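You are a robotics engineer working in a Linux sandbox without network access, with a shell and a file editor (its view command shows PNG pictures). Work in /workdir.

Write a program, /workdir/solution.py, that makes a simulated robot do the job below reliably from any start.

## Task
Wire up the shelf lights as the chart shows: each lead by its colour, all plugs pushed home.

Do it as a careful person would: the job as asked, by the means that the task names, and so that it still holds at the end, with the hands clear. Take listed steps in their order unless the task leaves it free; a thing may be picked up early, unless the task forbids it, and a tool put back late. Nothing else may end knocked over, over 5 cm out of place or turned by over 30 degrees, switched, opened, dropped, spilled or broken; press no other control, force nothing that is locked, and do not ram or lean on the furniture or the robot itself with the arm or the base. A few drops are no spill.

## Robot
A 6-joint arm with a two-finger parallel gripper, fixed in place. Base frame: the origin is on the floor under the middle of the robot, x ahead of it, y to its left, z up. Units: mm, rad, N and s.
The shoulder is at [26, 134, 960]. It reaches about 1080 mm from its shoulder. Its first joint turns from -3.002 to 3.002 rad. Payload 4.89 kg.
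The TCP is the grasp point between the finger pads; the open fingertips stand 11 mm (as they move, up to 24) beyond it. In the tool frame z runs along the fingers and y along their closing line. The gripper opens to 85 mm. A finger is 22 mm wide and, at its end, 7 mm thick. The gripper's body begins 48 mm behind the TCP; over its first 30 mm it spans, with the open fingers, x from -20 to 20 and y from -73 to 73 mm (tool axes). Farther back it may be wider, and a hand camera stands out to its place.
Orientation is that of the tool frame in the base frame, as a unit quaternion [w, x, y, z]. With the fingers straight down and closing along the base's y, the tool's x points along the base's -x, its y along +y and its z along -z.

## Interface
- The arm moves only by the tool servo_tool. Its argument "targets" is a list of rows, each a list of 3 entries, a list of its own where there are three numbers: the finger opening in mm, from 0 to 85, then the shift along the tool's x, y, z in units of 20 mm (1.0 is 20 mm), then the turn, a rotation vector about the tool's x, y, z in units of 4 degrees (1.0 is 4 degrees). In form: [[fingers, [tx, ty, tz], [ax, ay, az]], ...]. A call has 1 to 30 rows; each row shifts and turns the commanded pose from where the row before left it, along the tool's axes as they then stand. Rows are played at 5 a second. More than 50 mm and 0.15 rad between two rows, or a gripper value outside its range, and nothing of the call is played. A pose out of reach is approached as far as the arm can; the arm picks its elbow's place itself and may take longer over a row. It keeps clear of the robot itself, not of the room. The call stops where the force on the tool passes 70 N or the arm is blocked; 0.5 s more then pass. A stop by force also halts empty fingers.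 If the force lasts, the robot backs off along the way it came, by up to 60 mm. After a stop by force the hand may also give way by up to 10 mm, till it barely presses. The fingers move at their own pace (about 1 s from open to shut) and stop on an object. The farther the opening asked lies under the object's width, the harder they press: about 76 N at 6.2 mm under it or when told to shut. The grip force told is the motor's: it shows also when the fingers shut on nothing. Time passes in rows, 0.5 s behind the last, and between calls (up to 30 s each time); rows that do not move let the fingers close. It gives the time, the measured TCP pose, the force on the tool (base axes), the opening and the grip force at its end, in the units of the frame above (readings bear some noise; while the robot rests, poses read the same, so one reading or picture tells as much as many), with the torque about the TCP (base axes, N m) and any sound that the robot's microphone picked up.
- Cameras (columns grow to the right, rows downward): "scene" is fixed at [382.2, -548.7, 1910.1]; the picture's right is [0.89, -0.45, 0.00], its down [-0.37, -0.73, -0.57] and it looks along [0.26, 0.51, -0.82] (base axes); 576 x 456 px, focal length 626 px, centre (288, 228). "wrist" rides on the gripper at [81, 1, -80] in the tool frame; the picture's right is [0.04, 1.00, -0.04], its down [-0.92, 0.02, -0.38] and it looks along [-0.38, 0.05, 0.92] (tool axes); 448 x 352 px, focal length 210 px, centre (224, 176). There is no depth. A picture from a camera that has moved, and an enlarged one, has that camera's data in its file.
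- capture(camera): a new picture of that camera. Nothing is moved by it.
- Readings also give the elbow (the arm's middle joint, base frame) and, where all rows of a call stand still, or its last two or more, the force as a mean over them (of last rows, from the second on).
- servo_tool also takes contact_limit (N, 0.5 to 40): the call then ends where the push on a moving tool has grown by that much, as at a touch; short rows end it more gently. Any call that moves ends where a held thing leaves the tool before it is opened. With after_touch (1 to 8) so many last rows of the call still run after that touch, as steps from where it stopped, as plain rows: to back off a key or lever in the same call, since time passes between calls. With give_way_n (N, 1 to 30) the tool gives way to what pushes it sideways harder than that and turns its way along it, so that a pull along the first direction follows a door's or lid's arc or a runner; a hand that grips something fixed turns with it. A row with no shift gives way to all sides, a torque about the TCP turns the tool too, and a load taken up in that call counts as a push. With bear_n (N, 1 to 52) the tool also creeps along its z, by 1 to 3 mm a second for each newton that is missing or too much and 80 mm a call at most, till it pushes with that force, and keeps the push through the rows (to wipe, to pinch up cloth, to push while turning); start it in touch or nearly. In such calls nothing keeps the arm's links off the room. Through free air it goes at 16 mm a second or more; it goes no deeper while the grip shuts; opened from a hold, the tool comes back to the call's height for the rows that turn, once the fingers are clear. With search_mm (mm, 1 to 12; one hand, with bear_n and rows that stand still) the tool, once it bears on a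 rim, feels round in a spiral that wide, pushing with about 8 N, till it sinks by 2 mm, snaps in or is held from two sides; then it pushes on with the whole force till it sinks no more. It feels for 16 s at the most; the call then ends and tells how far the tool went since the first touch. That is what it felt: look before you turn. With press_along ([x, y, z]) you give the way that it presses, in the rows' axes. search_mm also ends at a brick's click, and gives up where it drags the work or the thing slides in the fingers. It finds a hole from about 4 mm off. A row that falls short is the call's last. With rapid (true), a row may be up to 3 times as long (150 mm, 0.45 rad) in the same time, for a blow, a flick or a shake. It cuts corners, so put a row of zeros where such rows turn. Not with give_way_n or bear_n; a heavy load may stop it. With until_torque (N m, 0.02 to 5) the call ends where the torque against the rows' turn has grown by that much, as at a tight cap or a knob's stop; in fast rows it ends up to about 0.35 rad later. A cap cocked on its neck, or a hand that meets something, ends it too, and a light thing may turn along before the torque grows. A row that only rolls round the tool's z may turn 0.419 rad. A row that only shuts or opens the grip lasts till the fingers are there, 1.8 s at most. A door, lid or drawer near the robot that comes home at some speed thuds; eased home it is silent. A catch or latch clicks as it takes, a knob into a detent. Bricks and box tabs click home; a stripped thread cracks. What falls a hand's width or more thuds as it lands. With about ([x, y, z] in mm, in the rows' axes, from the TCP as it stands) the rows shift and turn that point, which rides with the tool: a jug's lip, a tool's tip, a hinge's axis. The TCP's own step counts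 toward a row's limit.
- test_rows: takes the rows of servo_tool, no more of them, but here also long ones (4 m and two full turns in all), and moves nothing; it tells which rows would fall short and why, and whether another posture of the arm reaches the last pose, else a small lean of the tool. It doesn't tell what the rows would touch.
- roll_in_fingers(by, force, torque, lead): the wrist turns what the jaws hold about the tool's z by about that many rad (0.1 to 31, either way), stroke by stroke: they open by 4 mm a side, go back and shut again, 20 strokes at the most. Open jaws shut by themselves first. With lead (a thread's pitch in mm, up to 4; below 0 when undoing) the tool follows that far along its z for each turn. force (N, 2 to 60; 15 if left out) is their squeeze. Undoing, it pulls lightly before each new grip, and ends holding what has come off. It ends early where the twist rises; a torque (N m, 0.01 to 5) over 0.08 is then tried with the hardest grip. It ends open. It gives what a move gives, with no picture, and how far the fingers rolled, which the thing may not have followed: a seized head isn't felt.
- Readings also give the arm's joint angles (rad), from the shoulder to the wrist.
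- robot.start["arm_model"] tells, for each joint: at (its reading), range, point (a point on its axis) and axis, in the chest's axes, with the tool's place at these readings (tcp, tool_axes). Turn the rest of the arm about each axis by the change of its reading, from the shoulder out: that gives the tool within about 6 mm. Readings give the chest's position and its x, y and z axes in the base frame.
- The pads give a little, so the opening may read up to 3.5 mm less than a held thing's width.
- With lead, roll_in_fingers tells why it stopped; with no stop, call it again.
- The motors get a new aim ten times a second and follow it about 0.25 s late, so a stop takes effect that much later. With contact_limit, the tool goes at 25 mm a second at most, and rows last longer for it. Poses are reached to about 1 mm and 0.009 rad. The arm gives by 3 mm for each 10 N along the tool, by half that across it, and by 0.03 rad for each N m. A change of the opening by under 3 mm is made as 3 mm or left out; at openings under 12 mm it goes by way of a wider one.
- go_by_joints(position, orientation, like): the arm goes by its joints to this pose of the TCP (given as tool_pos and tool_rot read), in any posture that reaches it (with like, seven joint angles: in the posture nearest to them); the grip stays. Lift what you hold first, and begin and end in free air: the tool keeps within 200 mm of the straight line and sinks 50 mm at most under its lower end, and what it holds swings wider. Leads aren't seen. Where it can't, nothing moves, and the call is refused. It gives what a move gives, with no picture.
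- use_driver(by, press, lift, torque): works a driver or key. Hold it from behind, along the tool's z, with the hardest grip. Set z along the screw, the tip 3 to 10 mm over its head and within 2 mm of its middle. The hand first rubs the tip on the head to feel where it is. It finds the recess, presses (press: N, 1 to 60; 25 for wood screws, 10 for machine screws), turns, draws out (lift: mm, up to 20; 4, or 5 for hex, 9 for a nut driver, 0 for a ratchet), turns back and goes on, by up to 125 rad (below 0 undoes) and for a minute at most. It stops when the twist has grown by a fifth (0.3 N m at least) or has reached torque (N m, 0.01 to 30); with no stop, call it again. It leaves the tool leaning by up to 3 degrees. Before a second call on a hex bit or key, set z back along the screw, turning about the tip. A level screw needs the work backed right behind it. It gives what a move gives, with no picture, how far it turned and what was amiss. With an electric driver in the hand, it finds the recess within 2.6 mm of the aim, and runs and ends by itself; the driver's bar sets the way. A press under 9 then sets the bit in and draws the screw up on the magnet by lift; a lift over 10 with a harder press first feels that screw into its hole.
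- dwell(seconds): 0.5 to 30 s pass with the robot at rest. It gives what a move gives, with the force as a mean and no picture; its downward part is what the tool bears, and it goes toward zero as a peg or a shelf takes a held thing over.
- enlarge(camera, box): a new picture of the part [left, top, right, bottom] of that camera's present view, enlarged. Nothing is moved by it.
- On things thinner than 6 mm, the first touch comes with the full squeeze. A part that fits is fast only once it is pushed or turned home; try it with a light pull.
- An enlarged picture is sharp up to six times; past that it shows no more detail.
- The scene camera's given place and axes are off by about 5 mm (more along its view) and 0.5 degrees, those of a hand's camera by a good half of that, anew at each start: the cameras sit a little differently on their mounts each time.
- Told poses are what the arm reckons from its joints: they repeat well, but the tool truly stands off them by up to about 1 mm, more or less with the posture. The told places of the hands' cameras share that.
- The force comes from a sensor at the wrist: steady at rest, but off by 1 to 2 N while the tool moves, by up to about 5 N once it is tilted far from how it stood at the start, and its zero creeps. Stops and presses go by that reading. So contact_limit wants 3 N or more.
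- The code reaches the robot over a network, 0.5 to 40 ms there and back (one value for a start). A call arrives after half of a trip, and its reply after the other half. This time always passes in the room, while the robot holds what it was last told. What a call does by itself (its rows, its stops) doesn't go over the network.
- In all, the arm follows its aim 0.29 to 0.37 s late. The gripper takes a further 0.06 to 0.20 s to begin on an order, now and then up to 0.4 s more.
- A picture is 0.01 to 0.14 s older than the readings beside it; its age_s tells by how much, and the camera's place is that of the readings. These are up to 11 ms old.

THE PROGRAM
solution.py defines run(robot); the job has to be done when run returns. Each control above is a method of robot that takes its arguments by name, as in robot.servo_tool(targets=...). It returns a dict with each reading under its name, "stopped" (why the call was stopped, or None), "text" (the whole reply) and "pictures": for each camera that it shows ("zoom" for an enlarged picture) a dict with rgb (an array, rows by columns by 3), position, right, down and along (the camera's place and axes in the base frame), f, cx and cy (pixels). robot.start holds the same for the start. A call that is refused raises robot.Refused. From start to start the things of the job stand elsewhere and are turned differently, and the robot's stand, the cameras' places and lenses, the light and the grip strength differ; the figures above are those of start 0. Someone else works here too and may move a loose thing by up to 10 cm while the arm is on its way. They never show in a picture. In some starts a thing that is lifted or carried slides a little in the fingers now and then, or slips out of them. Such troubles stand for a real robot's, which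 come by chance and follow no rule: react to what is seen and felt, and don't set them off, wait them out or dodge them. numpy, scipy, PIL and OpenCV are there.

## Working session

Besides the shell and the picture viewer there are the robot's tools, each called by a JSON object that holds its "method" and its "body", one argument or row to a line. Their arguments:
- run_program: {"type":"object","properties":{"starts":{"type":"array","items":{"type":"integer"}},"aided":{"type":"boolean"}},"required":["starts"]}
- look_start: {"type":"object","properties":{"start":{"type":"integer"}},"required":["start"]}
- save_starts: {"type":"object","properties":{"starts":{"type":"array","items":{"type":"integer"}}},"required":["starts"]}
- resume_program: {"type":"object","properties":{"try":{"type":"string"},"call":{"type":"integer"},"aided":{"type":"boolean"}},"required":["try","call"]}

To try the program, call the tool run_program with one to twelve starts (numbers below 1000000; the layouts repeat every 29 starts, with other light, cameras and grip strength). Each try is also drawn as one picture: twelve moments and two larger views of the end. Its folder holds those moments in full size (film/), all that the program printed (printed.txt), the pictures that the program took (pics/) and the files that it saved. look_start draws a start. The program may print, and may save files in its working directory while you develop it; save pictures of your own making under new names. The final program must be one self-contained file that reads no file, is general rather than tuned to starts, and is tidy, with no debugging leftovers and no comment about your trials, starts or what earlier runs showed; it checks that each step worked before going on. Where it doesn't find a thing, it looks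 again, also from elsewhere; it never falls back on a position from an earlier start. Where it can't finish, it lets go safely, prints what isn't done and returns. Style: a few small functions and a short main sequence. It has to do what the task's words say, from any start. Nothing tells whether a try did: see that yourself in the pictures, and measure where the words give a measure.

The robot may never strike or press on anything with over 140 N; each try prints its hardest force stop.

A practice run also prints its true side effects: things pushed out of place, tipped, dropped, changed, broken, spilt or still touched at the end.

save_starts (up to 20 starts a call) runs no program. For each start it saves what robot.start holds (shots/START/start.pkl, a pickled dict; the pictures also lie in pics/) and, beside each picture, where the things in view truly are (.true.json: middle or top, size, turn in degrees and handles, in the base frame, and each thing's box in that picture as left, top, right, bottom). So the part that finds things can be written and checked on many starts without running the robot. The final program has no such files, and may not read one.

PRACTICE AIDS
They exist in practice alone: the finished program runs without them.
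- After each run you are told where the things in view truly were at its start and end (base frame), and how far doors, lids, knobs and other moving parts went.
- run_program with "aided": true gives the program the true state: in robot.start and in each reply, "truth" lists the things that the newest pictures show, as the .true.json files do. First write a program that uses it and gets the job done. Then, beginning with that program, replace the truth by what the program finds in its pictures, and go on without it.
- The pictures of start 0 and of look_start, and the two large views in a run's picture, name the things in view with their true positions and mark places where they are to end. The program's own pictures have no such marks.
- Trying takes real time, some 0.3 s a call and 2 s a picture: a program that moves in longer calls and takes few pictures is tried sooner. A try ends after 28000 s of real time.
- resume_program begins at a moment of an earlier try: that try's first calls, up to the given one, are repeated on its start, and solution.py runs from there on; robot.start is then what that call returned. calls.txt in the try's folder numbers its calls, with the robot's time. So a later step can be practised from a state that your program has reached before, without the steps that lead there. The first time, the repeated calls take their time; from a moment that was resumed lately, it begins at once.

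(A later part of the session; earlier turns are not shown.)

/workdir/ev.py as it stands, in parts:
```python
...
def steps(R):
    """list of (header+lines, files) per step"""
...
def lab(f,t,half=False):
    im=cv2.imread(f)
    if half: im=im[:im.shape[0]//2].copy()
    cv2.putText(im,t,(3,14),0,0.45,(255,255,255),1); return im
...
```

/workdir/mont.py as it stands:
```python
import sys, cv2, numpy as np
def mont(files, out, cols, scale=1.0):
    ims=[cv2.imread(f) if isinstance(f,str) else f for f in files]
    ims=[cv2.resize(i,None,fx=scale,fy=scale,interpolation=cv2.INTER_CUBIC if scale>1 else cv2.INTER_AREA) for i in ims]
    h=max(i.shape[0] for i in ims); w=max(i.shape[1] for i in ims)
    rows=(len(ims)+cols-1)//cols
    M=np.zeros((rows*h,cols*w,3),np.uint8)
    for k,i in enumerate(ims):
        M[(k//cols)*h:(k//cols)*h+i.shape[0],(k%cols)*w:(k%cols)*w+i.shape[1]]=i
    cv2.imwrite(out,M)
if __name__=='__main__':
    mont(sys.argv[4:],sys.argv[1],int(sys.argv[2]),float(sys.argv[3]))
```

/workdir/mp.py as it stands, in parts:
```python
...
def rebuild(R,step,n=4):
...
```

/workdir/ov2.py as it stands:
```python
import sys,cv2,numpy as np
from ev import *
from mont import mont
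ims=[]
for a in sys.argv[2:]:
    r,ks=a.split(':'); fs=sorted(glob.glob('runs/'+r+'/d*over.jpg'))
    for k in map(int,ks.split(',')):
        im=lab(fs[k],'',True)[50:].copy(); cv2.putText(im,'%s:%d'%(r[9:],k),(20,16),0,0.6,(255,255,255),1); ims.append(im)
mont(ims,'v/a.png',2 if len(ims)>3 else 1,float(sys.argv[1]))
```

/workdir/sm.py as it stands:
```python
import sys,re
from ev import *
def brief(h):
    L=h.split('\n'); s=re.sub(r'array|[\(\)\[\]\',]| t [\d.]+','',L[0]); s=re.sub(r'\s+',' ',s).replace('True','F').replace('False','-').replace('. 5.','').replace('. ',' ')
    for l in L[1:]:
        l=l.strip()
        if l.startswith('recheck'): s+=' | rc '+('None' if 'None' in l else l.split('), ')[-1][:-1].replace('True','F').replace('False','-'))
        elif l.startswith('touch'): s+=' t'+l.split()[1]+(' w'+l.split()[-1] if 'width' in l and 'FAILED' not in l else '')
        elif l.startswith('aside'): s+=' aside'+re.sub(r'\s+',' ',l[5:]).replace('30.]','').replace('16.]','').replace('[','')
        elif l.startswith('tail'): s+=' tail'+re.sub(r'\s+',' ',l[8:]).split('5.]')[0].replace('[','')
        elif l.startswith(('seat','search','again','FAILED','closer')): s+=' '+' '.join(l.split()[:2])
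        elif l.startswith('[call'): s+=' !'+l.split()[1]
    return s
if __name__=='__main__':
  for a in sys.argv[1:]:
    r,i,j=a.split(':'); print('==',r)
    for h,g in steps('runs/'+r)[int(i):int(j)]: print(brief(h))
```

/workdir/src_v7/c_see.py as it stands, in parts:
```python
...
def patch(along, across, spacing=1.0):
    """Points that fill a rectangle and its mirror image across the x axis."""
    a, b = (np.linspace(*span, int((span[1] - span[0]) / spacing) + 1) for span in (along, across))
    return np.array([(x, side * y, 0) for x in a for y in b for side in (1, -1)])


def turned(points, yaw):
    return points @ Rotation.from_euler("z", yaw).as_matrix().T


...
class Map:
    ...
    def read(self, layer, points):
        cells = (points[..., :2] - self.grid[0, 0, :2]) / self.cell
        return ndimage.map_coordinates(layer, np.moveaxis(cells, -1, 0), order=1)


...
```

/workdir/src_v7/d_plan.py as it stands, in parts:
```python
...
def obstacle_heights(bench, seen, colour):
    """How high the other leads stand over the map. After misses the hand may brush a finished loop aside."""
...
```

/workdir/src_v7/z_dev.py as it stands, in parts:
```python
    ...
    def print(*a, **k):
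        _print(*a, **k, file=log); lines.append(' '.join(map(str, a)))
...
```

View /workdir/v/a.png

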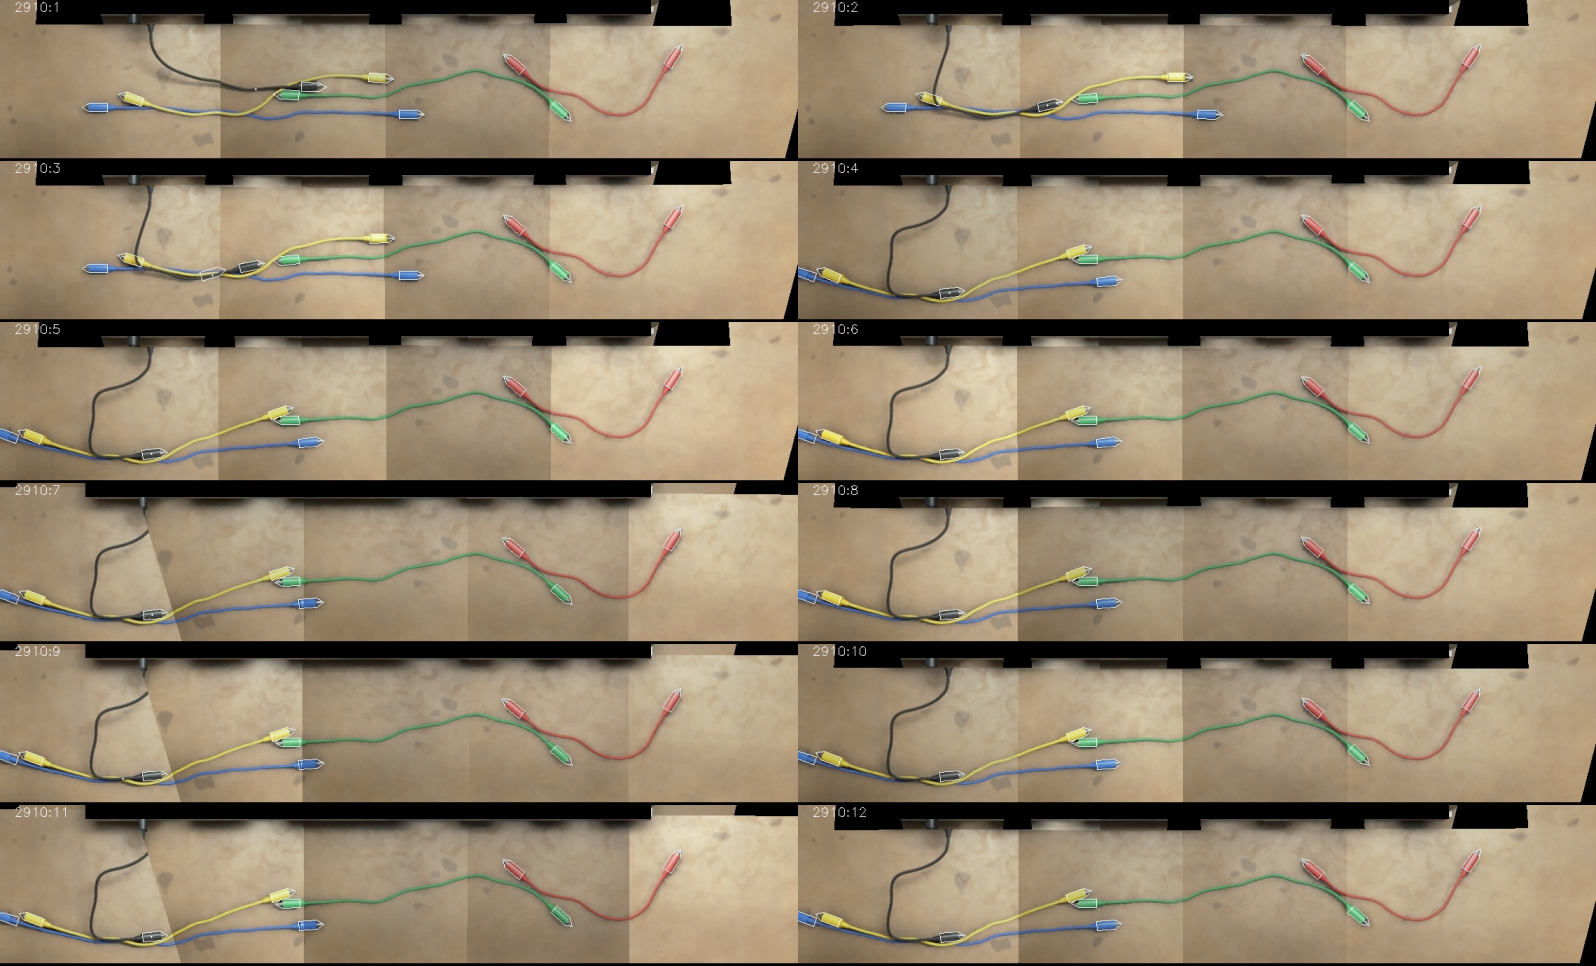

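```bash
cd /workdir && python3 - <<'E'
from mp import *
from ev import *
from mont import mont
R='runs/042_start2910'
b,m=rebuild(R,3); h=S.obstacle_heights(b,m,'black')
for w in (3,12): print(np.mean(m.read(h,np.array([-144,581,5])+S.turned(S.patch((-14,12),(0,w)),5.03))>2))
st=steps(R); ims=[]
for k in (2,3,4):
    h,g=st[k]; print(h[:330])
    for f in g:
        if 'close' in f: ims.append(cv2.resize(lab(f,str(k)),(240,480)))
        elif 'taken' in f: ims.append(cv2.resize(lab(f,str(k)),(380,300)))
        elif k==3: im=cv2.imread(f); ims.append(im[:,100:480])
mont(ims,'v/b.png',5,0.8)
E
python3 sm.py 042_start2910:22:60 | cut -c1-130 | grep -v None$
```

```text
0.027777777777777776
0.038461538461538464
2 t 212.5 ('black', array([-131.,  528.,    5.]), 4.92, 0, True, 0.7)
   recheck (array([-131.1,  527.3,    6.2]), array([4.9, 0. , 0. ]), 0.92, True)
   touch 7.1 off [ 0.4  0.2 -1.2]    FAILED take
3 t 245.0 ('black', array([-144.,  581.,    5.]), 5.03, 54, False, 1.0)
   recheck (array([-146. ,  586.1,    2.2]), array([8., 0., 0.]), 0.98, False)
   touch -0.1 off [-0.2 -0.8 -0.1] width 2.9
   aside [-175.  730.   16.] 4.81  
4 t 296.3 ('black', array([-169.,  668.,    5.]), 4.83, 0, True, 0.7)
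   recheck (array([-169. ,  668. ,    6.2]), array([4.8, 0. , 0. ]), 0.86, True)
   touch 6.4 off [ 0.5  0.1 -1.8]    FAILED take
== 042_start2910
22 black -169 669 4.79 0 F 6.7 | rc 0.87, F t5.8 w12.7 aside -75. 450.  4.8
23 black -71 514 5.48 0 F 0.0 | rc 0.92, F t0.1 w12.7 seat 1
24 red -74 147 0.86 0 F 0.7 | rc 1.0, F t3.4 w12.3 aside -65. 130.  0.87
25 yellow -127 524 5.13 42 - -2.0 | rc 1.0, - t0.2 w2.1 aside -175. 540.  5.67
26 yellow -139 508 5.43 0 - -2.3 | rc 0.99, - t3.7 w12.3 aside -75. 490.  5.43
27 red -93 98 0.94 42 - 1.0 | rc 0.98, - t0.1 w1.1 aside -105. 40.  1.2
28 red -94 74 1.15 0 F 0.0 | rc 0.99, F t0.2 w12.3 tail -72. 332.  seat 2
29 red -69 330 5.23 0 F 0.0 | rc 0.99, F t-0.1 w12.7 seat 3
30 blue -142 877 1.27 0 F 0.1 | rc 0.94, F t-0.2 w12.7 tail -79. 386.  !607 seat 9 closer [-203.
31 blue -174 22 3.0 160 - 1.0 | rc 1.0, - t0.1 w0.4 FAILED take closer [-203.
32 blue -198 26 2.85 136 - 1.2 | rc 0.95, - t0.1 w0.8 aside -65. 270.  3.99 hangs !651 FAILED aside closer [-203.
33 blue -174 21 3.03 160 - 2.2 | rc 1.0, - t0.3 w0.4 FAILED take closer [-203.
34 blue -198 25 2.83 136 - 2.4 | rc 0.95, - t0.1 w0.8 aside -65. 270.  4.03 hangs !692 FAILED aside closer [-203.
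35 None closer [-204.
36 blue -174 21 2.99 160 - 3.4 | rc 0.99, - t0.1 w0.4 FAILED take closer [-203.
37 None closer [-204.
38 blue -198 26 2.84 136 - 3.6 | rc 0.95, - t0.1 w0.8 aside -65. 200.  3.84 hangs !757 FAILED aside closer [-203.
39 None closer [-204.
40 blue -174 20 3.03 160 - 4.6 | rc 1.0, - t0.2 w0.0 FAILED take closer [-203.
41 None closer [-204.
42 blue -198 24 2.78 136 - 4.8 | rc 0.95, - t-0.1 w1.1 aside -65. 260.  3.99 hangs !822 FAILED aside closer [-203.
43 None closer [-204.
44 blue -174 19 3.02 160 - 5.8 | rc 1.0, - t0.1 w0.4 FAILED take closer [-203.
45 None closer [-204.
46 blue -198 23 2.77 136 - 6.0 | rc 0.95, - t0.2 w1.1 aside -65. 200.  3.83 hangs !887 FAILED aside closer [-203.
47 None closer [-204.
48 None closer [-203.
49 green -137 85 3.97 0 F 6.0 | rc 0.99, F t0.0 w12.3 tail -153. 411.  seat 8 closer [-203.
50 None closer [-204.
51 None closer [-204.
52 green -133 421 1.39 0 F 6.0 | rc 0.99, F t0.3 w12.3 seat 5 closer [-203.
53 None closer [-204.
54 None closer [-203.
55 yellow -75 491 5.36 0 F 6.0 | rc 0.99, F t-0.1 w12.3 tail -153. 411.  !1050 FAILED carry closer [-203.
56 None closer [-204.
57 None closer [-203.
58 yellow -115 443 4.89 0 F 6.0 | rc 0.96, F t4.0 w12.7 aside -135. 420.  4.93 closer [-203.
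```

View /workdir/v/b.png

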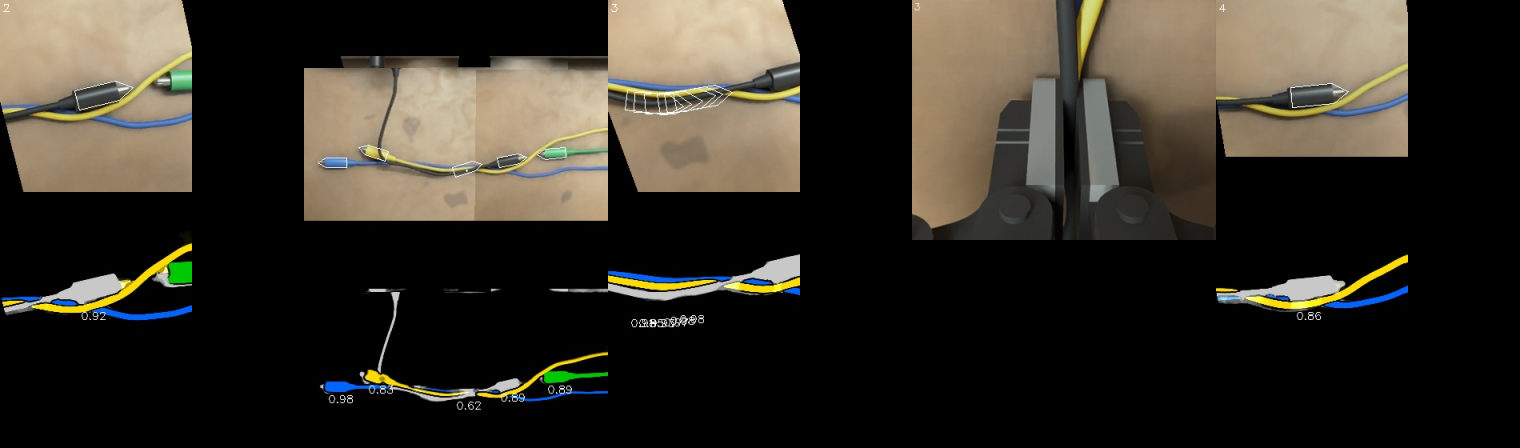

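```bash
cd /workdir && grep -h "call \(607\|651\|692\|757\|1050\) " runs/042_start2910/log.txt | cut -c1-260; python3 sm.py 033_start2027:12:18 | cut -c1-130;  grep -h "\[call" runs/042_start5804/log.txt runs/042_start5800/log.txt runs/042_start5815/log.txt | cut -c1-240; python3 sm.py 042_start5804:0:40 | cut -c1-130 | grep -v None$; python3 ov2.py 0.7 042_start2910:30,31,32,33,55,56
```

```text
   [call 607 t 1220 stopped in row 2: the force on the tool changed by as much as was asked; the commanded pose now lies on the ro [] F [-3.1, -1.5, 3.0] w 19.9]
   [call 651 t 1311 stopped in row 6: the force on the tool changed by as much as was asked; the commanded pose now lies on the ro [] F [4.6, -0.7, -2.0] w 0.8]
   [call 692 t 1400 stopped in row 6: the force on the tool changed by as much as was asked; the commanded pose now lies on the ro [] F [3.2, -1.1, -1.1] w 0.8]
   [call 757 t 1528 stopped in row 6: the force on the tool changed by as much as was asked; the commanded pose now lies on the ro [] F [2.7, -0.4, -0.9] w 0.8]
   [call 1050 t 2084 stopped in row 8: the force on the tool changed by as much as was asked; the commanded pose now lies on the ro [] F [2.9, 0.4, -2.0] w 12.3]
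== 033_start2027
12 yellow -36 380 4.61 0 - 1.7 | rc 1.0, F t8.3 w0.0 FAILED take
13 yellow -37 380 4.6 0 - 2.6 | rc 1.0, F t7.1 w10.3 FAILED take
14 None
15 yellow -37 381 4.57 0 F 0.9 | rc 1.0, F t7.3 FAILED take
16 None
17 yellow -37 381 4.57 0 F 2.1 | rc 1.0, F t5.7 w11.5 aside -66. 390.  4.56
   [call 183 t 331 stopped in row 11: the force on the tool changed by as much as was asked; the commanded pose now lies on the r [] F [2.0, 3.5, 0.3] w 2.7]
   [call 186 t 340 stopped in row 8: the force on the tool changed by as much as was asked; the commanded pose now lies on the ro [] F [3.5, 4.7, -2.4] w 20.5]
   [call 284 t 544 stopped in row 4: the force on the tool changed by as much as was asked; the commanded pose now lies on the ro [] F [-2.4, 1.7, -1.9] w 19.4]
   [call 374 t 736 stopped in row 9: the force on the tool passed its limit at 111 N (the readings are from after the stop); the  [] F [-1.5, 21.1, -7.1] w 26.2]
   [call 376 t 738 stopped in row 2: the force on the tool changed by as much as was asked; the commanded pose now lies on the ro [] F [-0.7, 12.9, -5.0] w 21.3]
   [call 205 t 392  ['heard: thud'] F [0.0, -0.3, -0.1] w 18.4]
   [call 516 t 1020  ['heard: thud'] F [-0.3, 0.3, -0.3] w 19.9]
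   [call 926 t 1776  ['heard: thud'] F [-0.4, 0.3, -0.5] w 20.4]
   [call 1012 t 1907 stopped in row 3: the force on the tool passed its limit at 112 N (the readings are from after the stop); the  [] F [-10.2, -1.3, 3.1] w 13.2]
== 042_start5804
0 red -49 101 1.07 180 - -2.0 | rc 1.0, - t0.2 w2.7 aside -104. -100.  0.83
1 yellow -51 539 5.08 174 - -2.0 | rc 0.97, - t0.1 w2.3 aside -134. 660.  5.36
2 black -155 108 1.62 0 F 0.0 | rc 0.81, F t-0.1 w12.9 tail -150. 491.  seat 0
3 black -122 501 4.72 54 - 1.0 | rc 1.0, - t0.1 w2.7 aside -154. 590.  4.99
4 black -182 529 4.29 42 - 1.0 | rc 0.94, - t-0.2 w2.7 aside -94. 530.  3.29 !183 FAILED aside !186 closer [-79.
5 black -79 567 1.54 0 F 0.3 | rc 0.73, F t6.9 closer [-71.
6 black -82 535 1.61 42 - 1.0 | rc 0.7, - t4.1 closer [-90.
7 black -88 574 1.78 0 F 1.4 | rc 0.69, F t3.8 w12.9 aside -154. 520.  1.75
8 black -155 519 2.23 0 F 0.0 | rc 0.91, F t0.0 w13.7 !284 seat 1 closer [-45.
9 red -46 76 1.33 0 F 0.1 | rc 0.96, F t0.1 w12.9 tail -156. 364.  seat 2
10 red -142 332 4.99 0 F 0.0 | rc 0.96, F t0.0 w12.9 seat 3 closer [-15.
11 green -105 82 4.46 0 - -3.0 !374 | rc None FAILED take !376
12 green -105 82 4.47 0 - -3.0 | rc 0.98, - t-0.1 w12.9 aside -74. 90.  4.47 closer [-55.
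13 blue -52 270 4.74 90 - 1.0 | rc 1.0, - t0.1 w2.7 aside -84. 420.  4.88 closer [-72. closer [
14 blue -72 332 5.08 0 F 0.1 | rc 0.99, F t0.1 w12.9 tail -148. 365.  seat 9 closer [-71.
15 blue -99 246 1.25 102 - 1.0 | rc 0.85, - t-0.0 w2.3 aside -74. 220.  1.5
16 blue -86 203 1.14 114 - 1.0 | rc 0.99, - t-0.0 w2.7 aside -94. 180.  1.08
17 blue -65 289 1.45 0 F 0.7 | rc 0.91, F t2.3 w12.9 aside -134. 310.  1.46
18 blue -134 311 1.47 0 F 0.0 | rc None FAILED take
19 blue -139 270 1.46 42 - 1.0 | rc 0.73, - t0.0 w2.7 aside -144. 220.  1.41
20 blue -136 284 1.44 0 F 0.0 | rc None FAILED take
21 blue -142 242 1.43 42 - 1.0 | rc None FAILED take
22 blue -145 219 1.39 66 - 1.0 | rc None FAILED take
23 blue -150 194 1.35 90 - 1.0 | rc None FAILED take
24 blue -157 172 1.25 114 - 1.0 | rc 0.72, - t0.1 w2.7 aside -154. 140.  1.32
25 blue -139 250 1.5 0 F 0.0 | rc None FAILED take
26 blue -155 149 1.25 102 - 1.0 | rc 0.99, - t0.2 w3.0 aside -154. 120.  1.3
27 blue -140 222 1.43 0 F 0.0 | rc 0.79, F t0.0 w12.9 seat 6 closer [-137.
28 green -74 96 4.69 0 F 0.0 | rc 0.97, F t-0.1 w12.9 tail -152. 413.  seat 8
29 green -127 444 1.53 0 F 0.0 | rc 0.97, F t-0.0 w12.9 seat 5
30 yellow -47 510 5.12 0 F 0.0 | rc 0.91, F t-0.1 w12.9 tail -152. 413.  seat 7 closer [-87.
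31 yellow -92 411 0.65 0 F 0.1 | rc 0.91, F t-0.0 w12.9 seat 4 seat 0 seat 1 seat 2 seat 3 seat 4 seat 5 seat 6 seat 7 seat 8 seat
```

View /workdir/v/a.png

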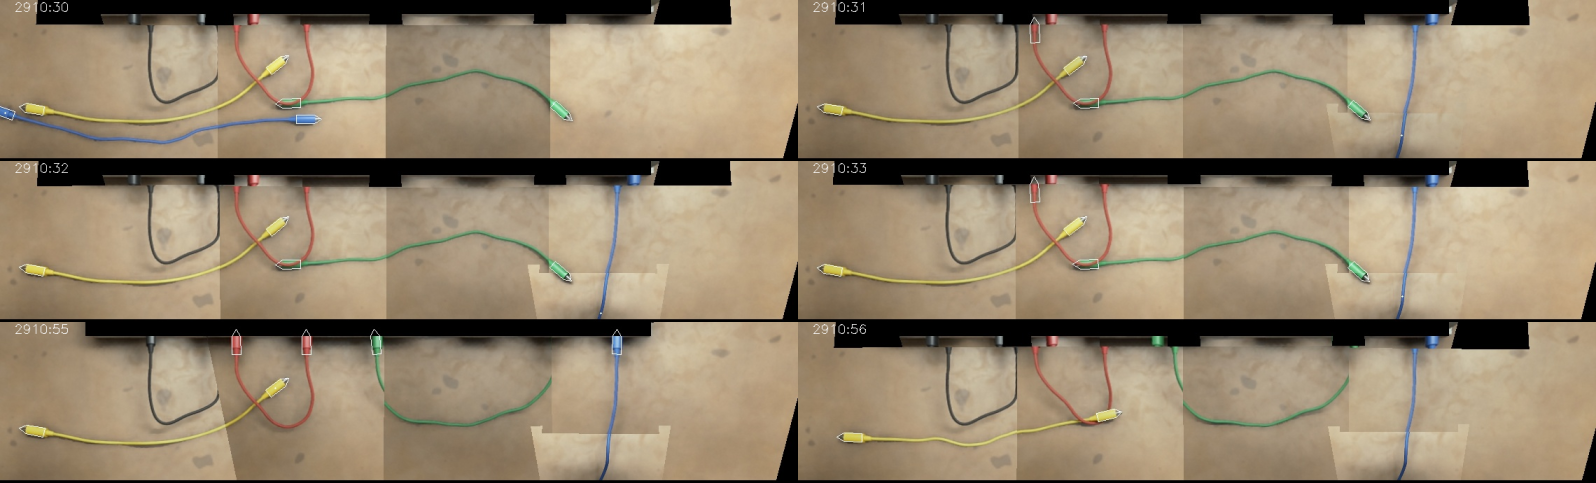

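```bash
cd /workdir && grep -B14 -A8 "call 1012 " runs/042_start5800/log.txt | cut -c1-150; python3 sm.py 042_start5800:0:40 | cut -c1-120 | grep -v None$;  python3 sm.py 042_start5815:0:40 | grep FAILED | cut -c1-100; python3 - <<'E'
from ev import *
from mont import mont
ims=[]
for R in ('runs/042_start5804','runs/042_start5815','runs/042_start5811','runs/042_start5806','runs/042_start2005'):
    n=0
    for k,(h,g) in enumerate(steps(R)):
        if 'recheck None' in h:
            n+=1
            if n in(1,2,3,6): ims+= [lab(f,R[-4:]+':%d'%k) for f in g if 'close' in f]
mont(ims,'v/b.png',6,0.8)
E
```

```text
      press False 3.4 [-44.5  -6.6   6.5] 13.2 -0.04
      press False 3.0 [-51.4  -5.4   6.4] 13.2 -0.05
      press False 3.0 [-55.8  -5.8   4.7] 13.2 -0.05
      press False 2.9 [-55.3  -3.3   3.3] 13.2 -0.05
      press False 2.9 [-55.5  -3.5   3.3] 13.2 -0.05
      press False 2.6 [-55.6  -0.8   2.5] 13.2 -0.0
      press False 1.3 [-53.2   0.7   1.6] 13.2 0.05
      press False 0.4 [-53.8   0.7   0. ] 13.2 0.1
      press False -0.4 [-51.6   1.5  -1. ] 13.2 0.15
      press False -0.6 [-56.4  -0.1  -1.7] 13.2 0.11
      press False -0.9 [-57.7  -0.9  -1.4] 13.2 0.07
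      press False -1.3 [-54.8   0.1  -1.4] 13.2 0.01
      press False -2.1 [-55.8  -1.6  -3.7] 13.2 -0.04
      press False -2.2 [-65.9  -7.3  -3.4] 13.2 -0.07
   [call 1012 t 1907 stopped in row 3: the force on the tool passed its limit at 112 N (the readings are from after the stop); the  [] F [-10.2, -1.3,
      press False -2.1 [-10.1  -2.1   3.1] 13.2 -0.07
      press False -2.2 [-5.9 -2.5  3.9] 13.2 -0.03
      press False -2.2 [-5.4  0.3  3.3] 13.2 0.02
   seat 1 [-7.3  2.2  0. ] 0.11 0.78
   again 1 6.8
      press False 8.2 [-11.3  -1.7   1.3] 6.8 -0.01
      press False 8.2 [-17.3  -2.4   2.5] 6.8 -0.01
      press True 5.8 [-19.5  -2.2   1.7] 6.8 -0.01
== 042_start5800
0 red -67 128 1.19 102 - -2.0 | rc 1.0, - t-0.1 w1.2 aside -126. 30.  1.15
1 black -149 185 1.5 0 F 0.0 | rc 0.84, F t-0.2 w12.4 tail -154. 494.  seat 0
2 black -120 512 4.52 72 - 1.0 | rc 0.99, - t0.0 w1.2 aside -156. 630.  4.95 closer [-206.
3 black -201 521 4.31 42 - 1.0 | rc 0.91, - t-0.1 w7.2 aside -96. 540.  3.15 hangs
4 black -94 562 1.76 0 F 0.0 | rc 0.77, F t3.6 w12.4 aside -156. 520.  1.78
5 black -158 534 2.38 0 F 0.0 | rc 0.86, F t3.8 w13.2 aside -156. 520.  1.87 !205
6 black -179 544 2.34 0 F 0.0 | rc 0.85, F t3.3 w13.7 aside -156. 520.  1.83
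7 black -173 536 2.38 0 F 2.4 | rc 0.88, F t3.2 w13.2 aside -156. 520.  1.87
9 black -179 539 2.25 0 F 2.4 | rc 0.89, F t2.8 w12.4 aside -156. 520.  1.77
11 black -175 537 2.28 0 F 4.8 | rc 0.89, F t3.0 w12.4 aside -156. 520.  1.79
13 black -178 538 2.23 0 F 4.8 | rc 0.9, F t3.1 w12.4 aside -156. 520.  1.76
16 red -82 119 0.98 0 F 6.1 | rc 0.99, F t-0.2 w12.4 tail -156. 363.  seat 2
19 red -143 328 4.71 0 F 6.0 | rc 1.0, F t0.1 w12.8 seat 3
22 blue -159 454 3.23 0 F 6.0 | rc 0.99, F t-0.1 w12.8 tail -156. 361.  seat 9
23 black -158 522 2.29 0 F 1.2 | rc 0.88, F t3.1 w12.4 aside -156. 520.  1.76 !516
26 blue -119 363 1.39 0 F 6.2 | rc 0.98, F t3.6 w12.8 aside -156. 320.  1.38
29 blue -155 320 1.32 0 F 6.0 | rc 0.99, F t-0.1 w13.2 seat 6
30 yellow -61 353 4.7 42 - -2.0 | rc 1.0, - t-0.1 w2.4 aside -76. 420.  4.84
33 green -49 147 5.12 60 - 7.0 | rc 1.0, - t-0.0 w2.9 aside -106. 190.  5.52
36 green -68 152 5.53 0 F 6.0 | rc 0.99, F t-0.0 w12.4 tail -154. 410.  seat 8
39 green -115 438 1.6 0 F 6.0 | rc 0.95, F t3.5 w12.4 aside -146. 420.  1.6
7 blue -88 302 4.64 0 F 0.1 | rc None FAILED take
9 blue -76 348 4.45 0 F 0.0 | rc None FAILED take closer [-76.
11 blue -69 376 4.61 0 F 0.0 | rc None FAILED take closer [-68.
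12 blue -69 375 4.61 0 F 1.2 | rc None FAILED take closer [-69.
13 blue -69 375 4.61 0 F 2.4 | rc None FAILED take closer [-69.
18 blue -109 382 1.45 0 F 0.7 | rc None FAILED take
20 blue -105 349 1.22 0 F 0.2 | rc None FAILED take
21 blue -140 251 1.22 102 - 1.0 | rc 1.0, - t-0.1 w0.4 FAILED take
22 blue -148 229 1.26 126 - 1.0 | rc 0.99, - t-0.1 w0.4 FAILED take closer [-106.
23 blue -127 287 1.22 66 - 1.0 | rc 0.99, - t-0.1 w0.4 FAILED take
```

View /workdir/v/b.png

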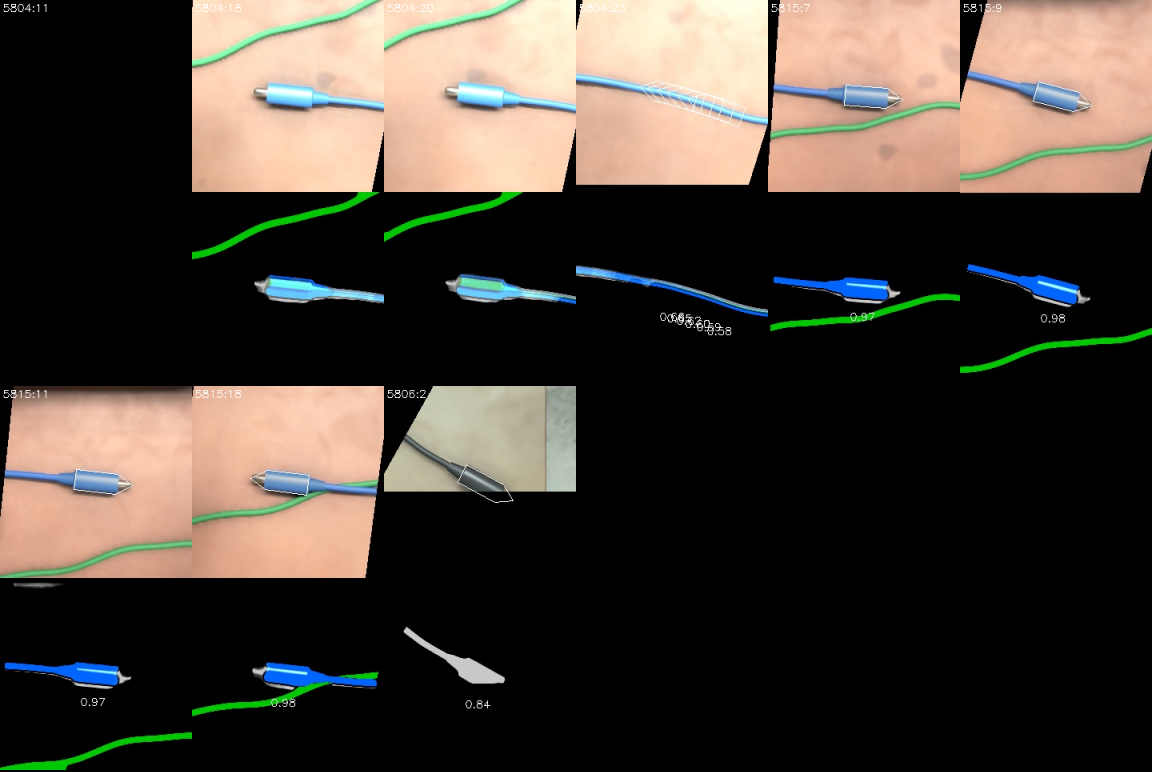

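```bash
cd /workdir && wc -l src/*.py && cat src/a_base.py && cat src/b_survey.py
```

```text
  136 src/a_base.py
  147 src/b_survey.py
  160 src/c_see.py
  330 src/d_plan.py
  266 src/e_act.py
   18 src/x_exp.py
   40 src/z_dev.py
 1097 total
"""Wire the shelf lights: find the sockets, then pick up each plug and push it home."""
from dataclasses import dataclass, replace
from itertools import product

import cv2
import numpy as np
from scipy import ndimage
from scipy.optimize import least_squares
from scipy.spatial.transform import Rotation

UP = np.array([0.0, 0.0, 1.0])


def unit(v):
    return v / np.linalg.norm(v, axis=-1, keepdims=True)


def heading(yaw):
    return np.array([np.cos(yaw), np.sin(yaw), 0.0])


def yaw_of(v):
    return np.arctan2(v[1], v[0])


def wrap(angle, near=0.0):
    return near + (angle - near + np.pi) % (2 * np.pi) - np.pi


def tool_axes(angles):
    """Fingers down, facing along yaw, rolled about that heading and pitched forward."""
    yaw, pitch, roll = angles
    return Rotation.from_euler("ZXY", [yaw, roll, -pitch]).as_matrix() * [-1, 1, -1]


class Arm:
    """Moves the tool in a level frame of choice; orientations are (yaw, pitch, roll)."""

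    def __init__(self, robot):
        self.robot, self.opening, self.reply, self.heard_snap = robot, 85.0, robot.start, False
        self.shoulder = np.add(robot.start["chest position"], robot.start["arm_model"]["point"][0])
        self.set_frame(np.zeros(3), 0.0)

    def set_frame(self, origin, yaw):
        self.origin, self.frame = origin, Rotation.from_euler("z", yaw).as_matrix()
        self.note(self.reply)

    def note(self, reply):
        self.reply, self.width = reply, reply["grip_width"]
        self.pos = (reply["tool_pos"] - self.origin) @ self.frame
        self.force = reply["wrist_force"] @ self.frame
        self.axes = self.frame.T @ Rotation.from_quat(np.roll(reply["tool_rot"], -1)).as_matrix()
        yaw, roll, pitch = Rotation.from_matrix(self.axes * [-1, 1, -1]).as_euler("ZXY")
        self.angles = self.unwound(self.pos, (yaw, -pitch, roll))

    def posture(self, pos, angles):
        """For a pose: the arm's bearing, its stretch and the cosine of its last joint's angle."""
        axes = tool_axes(angles)
        wrist = pos - 242 * axes[:, 2] - (self.shoulder - self.origin) @ self.frame
        bearing = yaw_of(wrist) - np.arcsin(min(1, 134 / np.hypot(*wrist[:2])))
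        across = heading(bearing + np.pi / 2)
        link = unit(np.cross(axes[:, 2], across))
        return bearing, np.linalg.norm(wrist - 100 * link - 134 * across), -axes[:, 0] @ link

    def reaches(self, pos, angles):
        _, stretch, twist = self.posture(pos, angles)
        return 200 < stretch < 803 and twist > np.cos(2.9)

    def unwound(self, pos, angles):
        return np.array([wrap(angles[0], self.posture(pos, angles)[0]), *angles[1:]])

    def drawn_in(self, pos, angles):
        for _ in range(4):
            bearing, stretch, _ = self.posture(pos, angles)
            pos = pos - max(0, stretch - 810) * heading(bearing)
        return pos

    def rows(self, pos, angles, step):
        """Servo rows along a straight line, which bows inward where the arm is too short for it."""
        shift, twist = pos - self.pos, self.unwound(pos, angles) - self.angles
        length = np.linalg.norm(shift)
        shares = np.linspace(0, 1, int(max(length / step, length / 45 + np.linalg.norm(twist) / 0.12)) + 2)
        axes = [tool_axes(self.angles + twist * share) for share in shares]
        places = [self.drawn_in(self.pos + shift * share, self.angles + twist * share) for share in shares[1:]]
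        return [[self.opening, list(a.T @ move / 20), list(Rotation.from_matrix(a.T @ b).as_rotvec(degrees=True) / 4)]
                for a, b, move in zip(axes, axes[1:], np.diff([self.pos, *places], axis=0))]

    def move(self, pos, angles=None, step=40.0, rest=2, **options):
        """Go to the pose; False if something stopped the move."""
        rows = self.rows(pos, self.angles if angles is None else angles, step)
        rows += [[self.opening, [0, 0, 0], [0, 0, 0]]] * rest
        for i in range(0, len(rows), 30):
            self.note(self.robot.servo_tool(targets=rows[i:i + 30], **options))
            self.heard_snap |= "snap" in self.reply["text"].partition("heard:")[2].split("\n")[0]
            if self.reply["stopped"]:
                return False
        return True

    def grip(self, opening):
        self.opening = float(opening)
        self.move(self.pos)


@dataclass
class View:
    """A wrist picture; the columns of axes are its right, down and along."""
    rgb: np.ndarray
    pos: np.ndarray
    axes: np.ndarray
    f: float
    centre: np.ndarray

    def corrected(self, error):
        return replace(self, pos=self.pos + self.axes @ error[:3],
                       axes=self.axes @ Rotation.from_rotvec(error[3:] / 1000).as_matrix())

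    def in_frame(self, origin, frame):
        return replace(self, pos=(self.pos - origin) @ frame, axes=frame.T @ self.axes)

    def project(self, points):
        local = (points - self.pos) @ self.axes
        return self.centre + self.f * local[..., :2] / np.maximum(local[..., 2:], 1)

    def on_level(self, pixels, z):
        ray = (pixels - self.centre) / self.f @ self.axes[:, :2].T + self.axes[:, 2]
        return self.pos + ray * (z - self.pos[2]) / ray[..., 2:]

    def sample(self, points, image=None):
        return cv2.remap(self.rgb if image is None else image, self.project(points).astype(np.float32), None,
                         cv2.INTER_LINEAR, borderMode=cv2.BORDER_REPLICATE)


def view_of(picture):
    axes = np.column_stack([picture[name] for name in ("right", "down", "along")])
    return View(picture["rgb"], np.array(picture["position"]), axes, picture["f"],
                np.array([picture["cx"], picture["cy"]]) - 0.5)


class Camera:
    def __init__(self, robot, arm):
        self.robot, self.arm, self.error = robot, arm, np.zeros(6)
        self.mount = view_of(robot.start["pictures"]["wrist"]).in_frame(arm.pos, arm.axes)
        self.size = np.array(self.mount.rgb.shape[1::-1])

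    def aim(self, target, distance, *choices):
        """Put the target amid what the fingers leave free, in the first orientation that is in reach."""
        sight = self.mount.pos + distance * np.array([-0.2, 0, 0.98])
        poses = [(target - tool_axes(angles) @ sight, angles) for angles in choices]
        self.arm.move(*next((pose for pose in poses if self.arm.reaches(*pose)), poses[-1]))

    def pixels(self, points):
        return self.mount.corrected(self.error).project((points - self.arm.pos) @ self.arm.axes)

    def zoom(self, pixel, times):
        half = self.size / 2 / times
        pixel = np.clip(pixel, half, self.size - half)
        box = [int(round(v)) for v in (*(pixel - half), *(pixel + half))]
        view = view_of(self.robot.enlarge(camera="wrist", box=box)["pictures"]["zoom"])
        return view.corrected(self.error).in_frame(self.arm.origin, self.arm.frame)

    def shows(self, view, points):
        """Which points lie in the picture and not behind the nearly shut fingers."""
        pixels, ray = view.project(points), (points - view.pos) @ self.arm.axes
        ahead, aside = -ray[..., 0] / ray[..., 2], np.abs(ray[..., 1] / ray[..., 2])
        return np.all((pixels > 0) & (pixels < self.size - 1), axis=-1) & (ahead < np.where(aside < 0.45, 0.56, 0.9))


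# The sockets from the left: supply out, switch in and out, splitter in and 1 to 3, lamps 1 to 3.
SOCKET_SPACING = np.array([671.0, 582, 538, 446, 398, 356, 314, 200, 100, 0])


def log_grey(rgb, blur):
    return np.log(cv2.GaussianBlur(rgb.astype(np.float32).mean(axis=2), (0, 0), blur) + 10)


def dark_dots(view, z):
    """Lone dark dots, as points on the level z, and their contrast."""
    grey, contrast = log_grey(view.rgb, 1.2), 0
    for radius in (6, 9):
        ring = cv2.circle(np.zeros((19, 19), np.uint8), (9, 9), radius, 1)
        low, high = cv2.erode(grey, ring), cv2.dilate(grey, ring)
        contrast = np.maximum(contrast, low - grey - 0.7 * (high - low))
    contrast = cv2.GaussianBlur(contrast, (0, 0), 1.5)
    rows, cols = np.nonzero((contrast == ndimage.maximum_filter(contrast, 11)) & (contrast > 0.05))
    return view.on_level(np.column_stack([cols, rows]), z), contrast[rows, cols]


def socket_row(views, z):
    """The sockets of the splitter and the lamps as they appear on the level z, or None."""
    dots, contrast = (np.concatenate(part) for part in zip(*(dark_dots(view, z) for view in views)))
    best, best_score = None, 0
    for first in dots:
        for last in dots:
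            length = np.linalg.norm(first - last)
            if first[1] - last[1] < 0.7 * length or not 280 < length < 700:
                continue
            row = last + np.outer(SOCKET_SPACING[3:] / SOCKET_SPACING[3], first - last)
            gaps = np.linalg.norm(row[:, None] - dots, axis=2)
            hit = gaps.min(axis=1) < 0.012 * length
            score = contrast[gaps.argmin(axis=1)[hit]].sum()
            if hit.sum() >= 6 and score > best_score:
                best, best_score = row, score
    return best


def sight_row(camera, target, distance, angles):
    camera.aim(target, distance, angles)
    row = camera.pixels(target)[1]
    views = [camera.zoom([column, row], 2) for column in (0, camera.size[0])]
    return views[0].pos, socket_row(views, target[2])


def find_sockets(robot, camera):
    """Search for the sockets from place to place; each time two sightings agree, give their rough places."""
    scene = view_of(robot.start["pictures"]["scene"])
    middle = scene.on_level(scene.centre, robot.start["chest position"][2] - 180)
    for shift in ((100, -70), (100, -200), (100, 60), (200, -100), (20, -100), (180, 40), (180, -240)):
        eye, row = sight_row(camera, middle + [*shift, 0], 370, (0, 0.65, 0))
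        if row is None:
            continue
        yaw = np.arctan2(row[-1, 0] - row[0, 0], row[0, 1] - row[-1, 1])
        eye2, row2 = sight_row(camera, row[2], 340, (yaw - 0.4, 0.85, 0))
        if row2 is None:
            continue
        rays, rays2 = (row - eye) / (row - eye)[:, 2:], (row2 - eye2) / (row2 - eye2)[:, 2:]
        rise = np.sum((row2 - row) * (rays - rays2)) / np.sum((rays - rays2) ** 2)
        row, row2 = row + rise * rays, row2 + rise * rays2
        if np.abs(row - row2).max() < 10:
            yield row2[-1] + np.outer(SOCKET_SPACING / SOCKET_SPACING[3], row2[0] - row2[-1])


def socket_pixel(view, guess, left):
    """The pixel of the socket's round rim near the guess, or None."""
    steps = np.arange(-110, 111) * 0.125
    grid = guess + steps[None, :, None] * left + steps[:, None, None] * UP
    slope = np.array(np.gradient(log_grey(view.sample(grid), 1.2)))
    slope /= np.linalg.norm(slope, axis=0) + 0.015
    offset = np.mgrid[-32:33, -32:33]
    distance = np.linalg.norm(offset, axis=0) + 1e-9
    score = 0
    for radius in range(21, 28):
        ring = np.exp(-(distance - radius) ** 2 / 2)
        score = np.maximum(score, sum(cv2.filter2D(s, -1, o / distance * ring / ring.sum())
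                                      for s, o in zip(slope, offset)))
    return view.project(grid.reshape(-1, 3)[score.argmax()]) if score.max() > 0.55 else None


def adjust(sightings, sockets):
    """Fit the camera's mounting error and the sockets, which lie in a level line, to the sightings."""
    def misfit(x):
        points = sockets + x[6:].reshape(-1, 3)
        forward = np.cross(unit(points[0] - points[-1]), UP)
        spread = points - points.mean(axis=0)
        seen = [(view.corrected(x[:6]).project(points[i]) - pixel) * np.linalg.norm(points[i] - view.pos) / view.f
                for i, view, pixel in sightings]
        return np.concatenate([*seen, spread @ UP, spread @ forward, 0.08 * x[:3], 0.04 * x[3:6], 0.005 * x[6:]])

    fit = least_squares(misfit, np.zeros(6 + sockets.size), loss="soft_l1", f_scale=0.3)
    good = np.linalg.norm(fit.fun[:2 * len(sightings)].reshape(-1, 2), axis=1) < 1
    counts = np.bincount([s[0] for s, ok in zip(sightings, good) if ok], minlength=len(sockets))
    print('\nBA',fit.x[:6],counts,len(good)-good.sum(),np.median(abs(fit.fun[:2*len(good)])),abs(fit.x[6:]).reshape(-1,3).max(0)) #DEV
    return fit.x[:6], sockets + fit.x[6:].reshape(-1, 3), counts


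def measure_sockets(camera, sockets):
    """Look at every socket from several sides; this also calibrates the camera."""
    left = unit(sockets[0] - sockets[-1])
    yaw = np.arctan2(-left[0], left[1])
    sightings = []
    for index, turn, pitch in ((4, 0, 0.85), (1, 0.5, 0.4), (1, 0, 0.85), (1, -0.4, 0.7), (4, -0.9, 0.35),
                               (5, 0, 0.25), (5, 0.9, 0.35), (8, -0.6, 0.5), (8, 0, 0.85), (9, 0.4, 0.5)):
        camera.aim(sockets[index], 190, (yaw + turn, pitch, 0))
        for i, (socket, pixel) in enumerate(zip(sockets, camera.pixels(sockets))):
            if np.linalg.norm(socket - sockets[index]) < 170 and np.all((pixel > 12) & (pixel < camera.size - 12)):
                view = camera.zoom(pixel, 6)
                found = socket_pixel(view, socket, left)
                if found is not None:
                    sightings.append((i, view, found))
    error, sockets, counts = adjust(sightings, sockets)
    if counts.min() < 1 or counts.sum() < 18:
        return None
    camera.error = error
    return sockets
```

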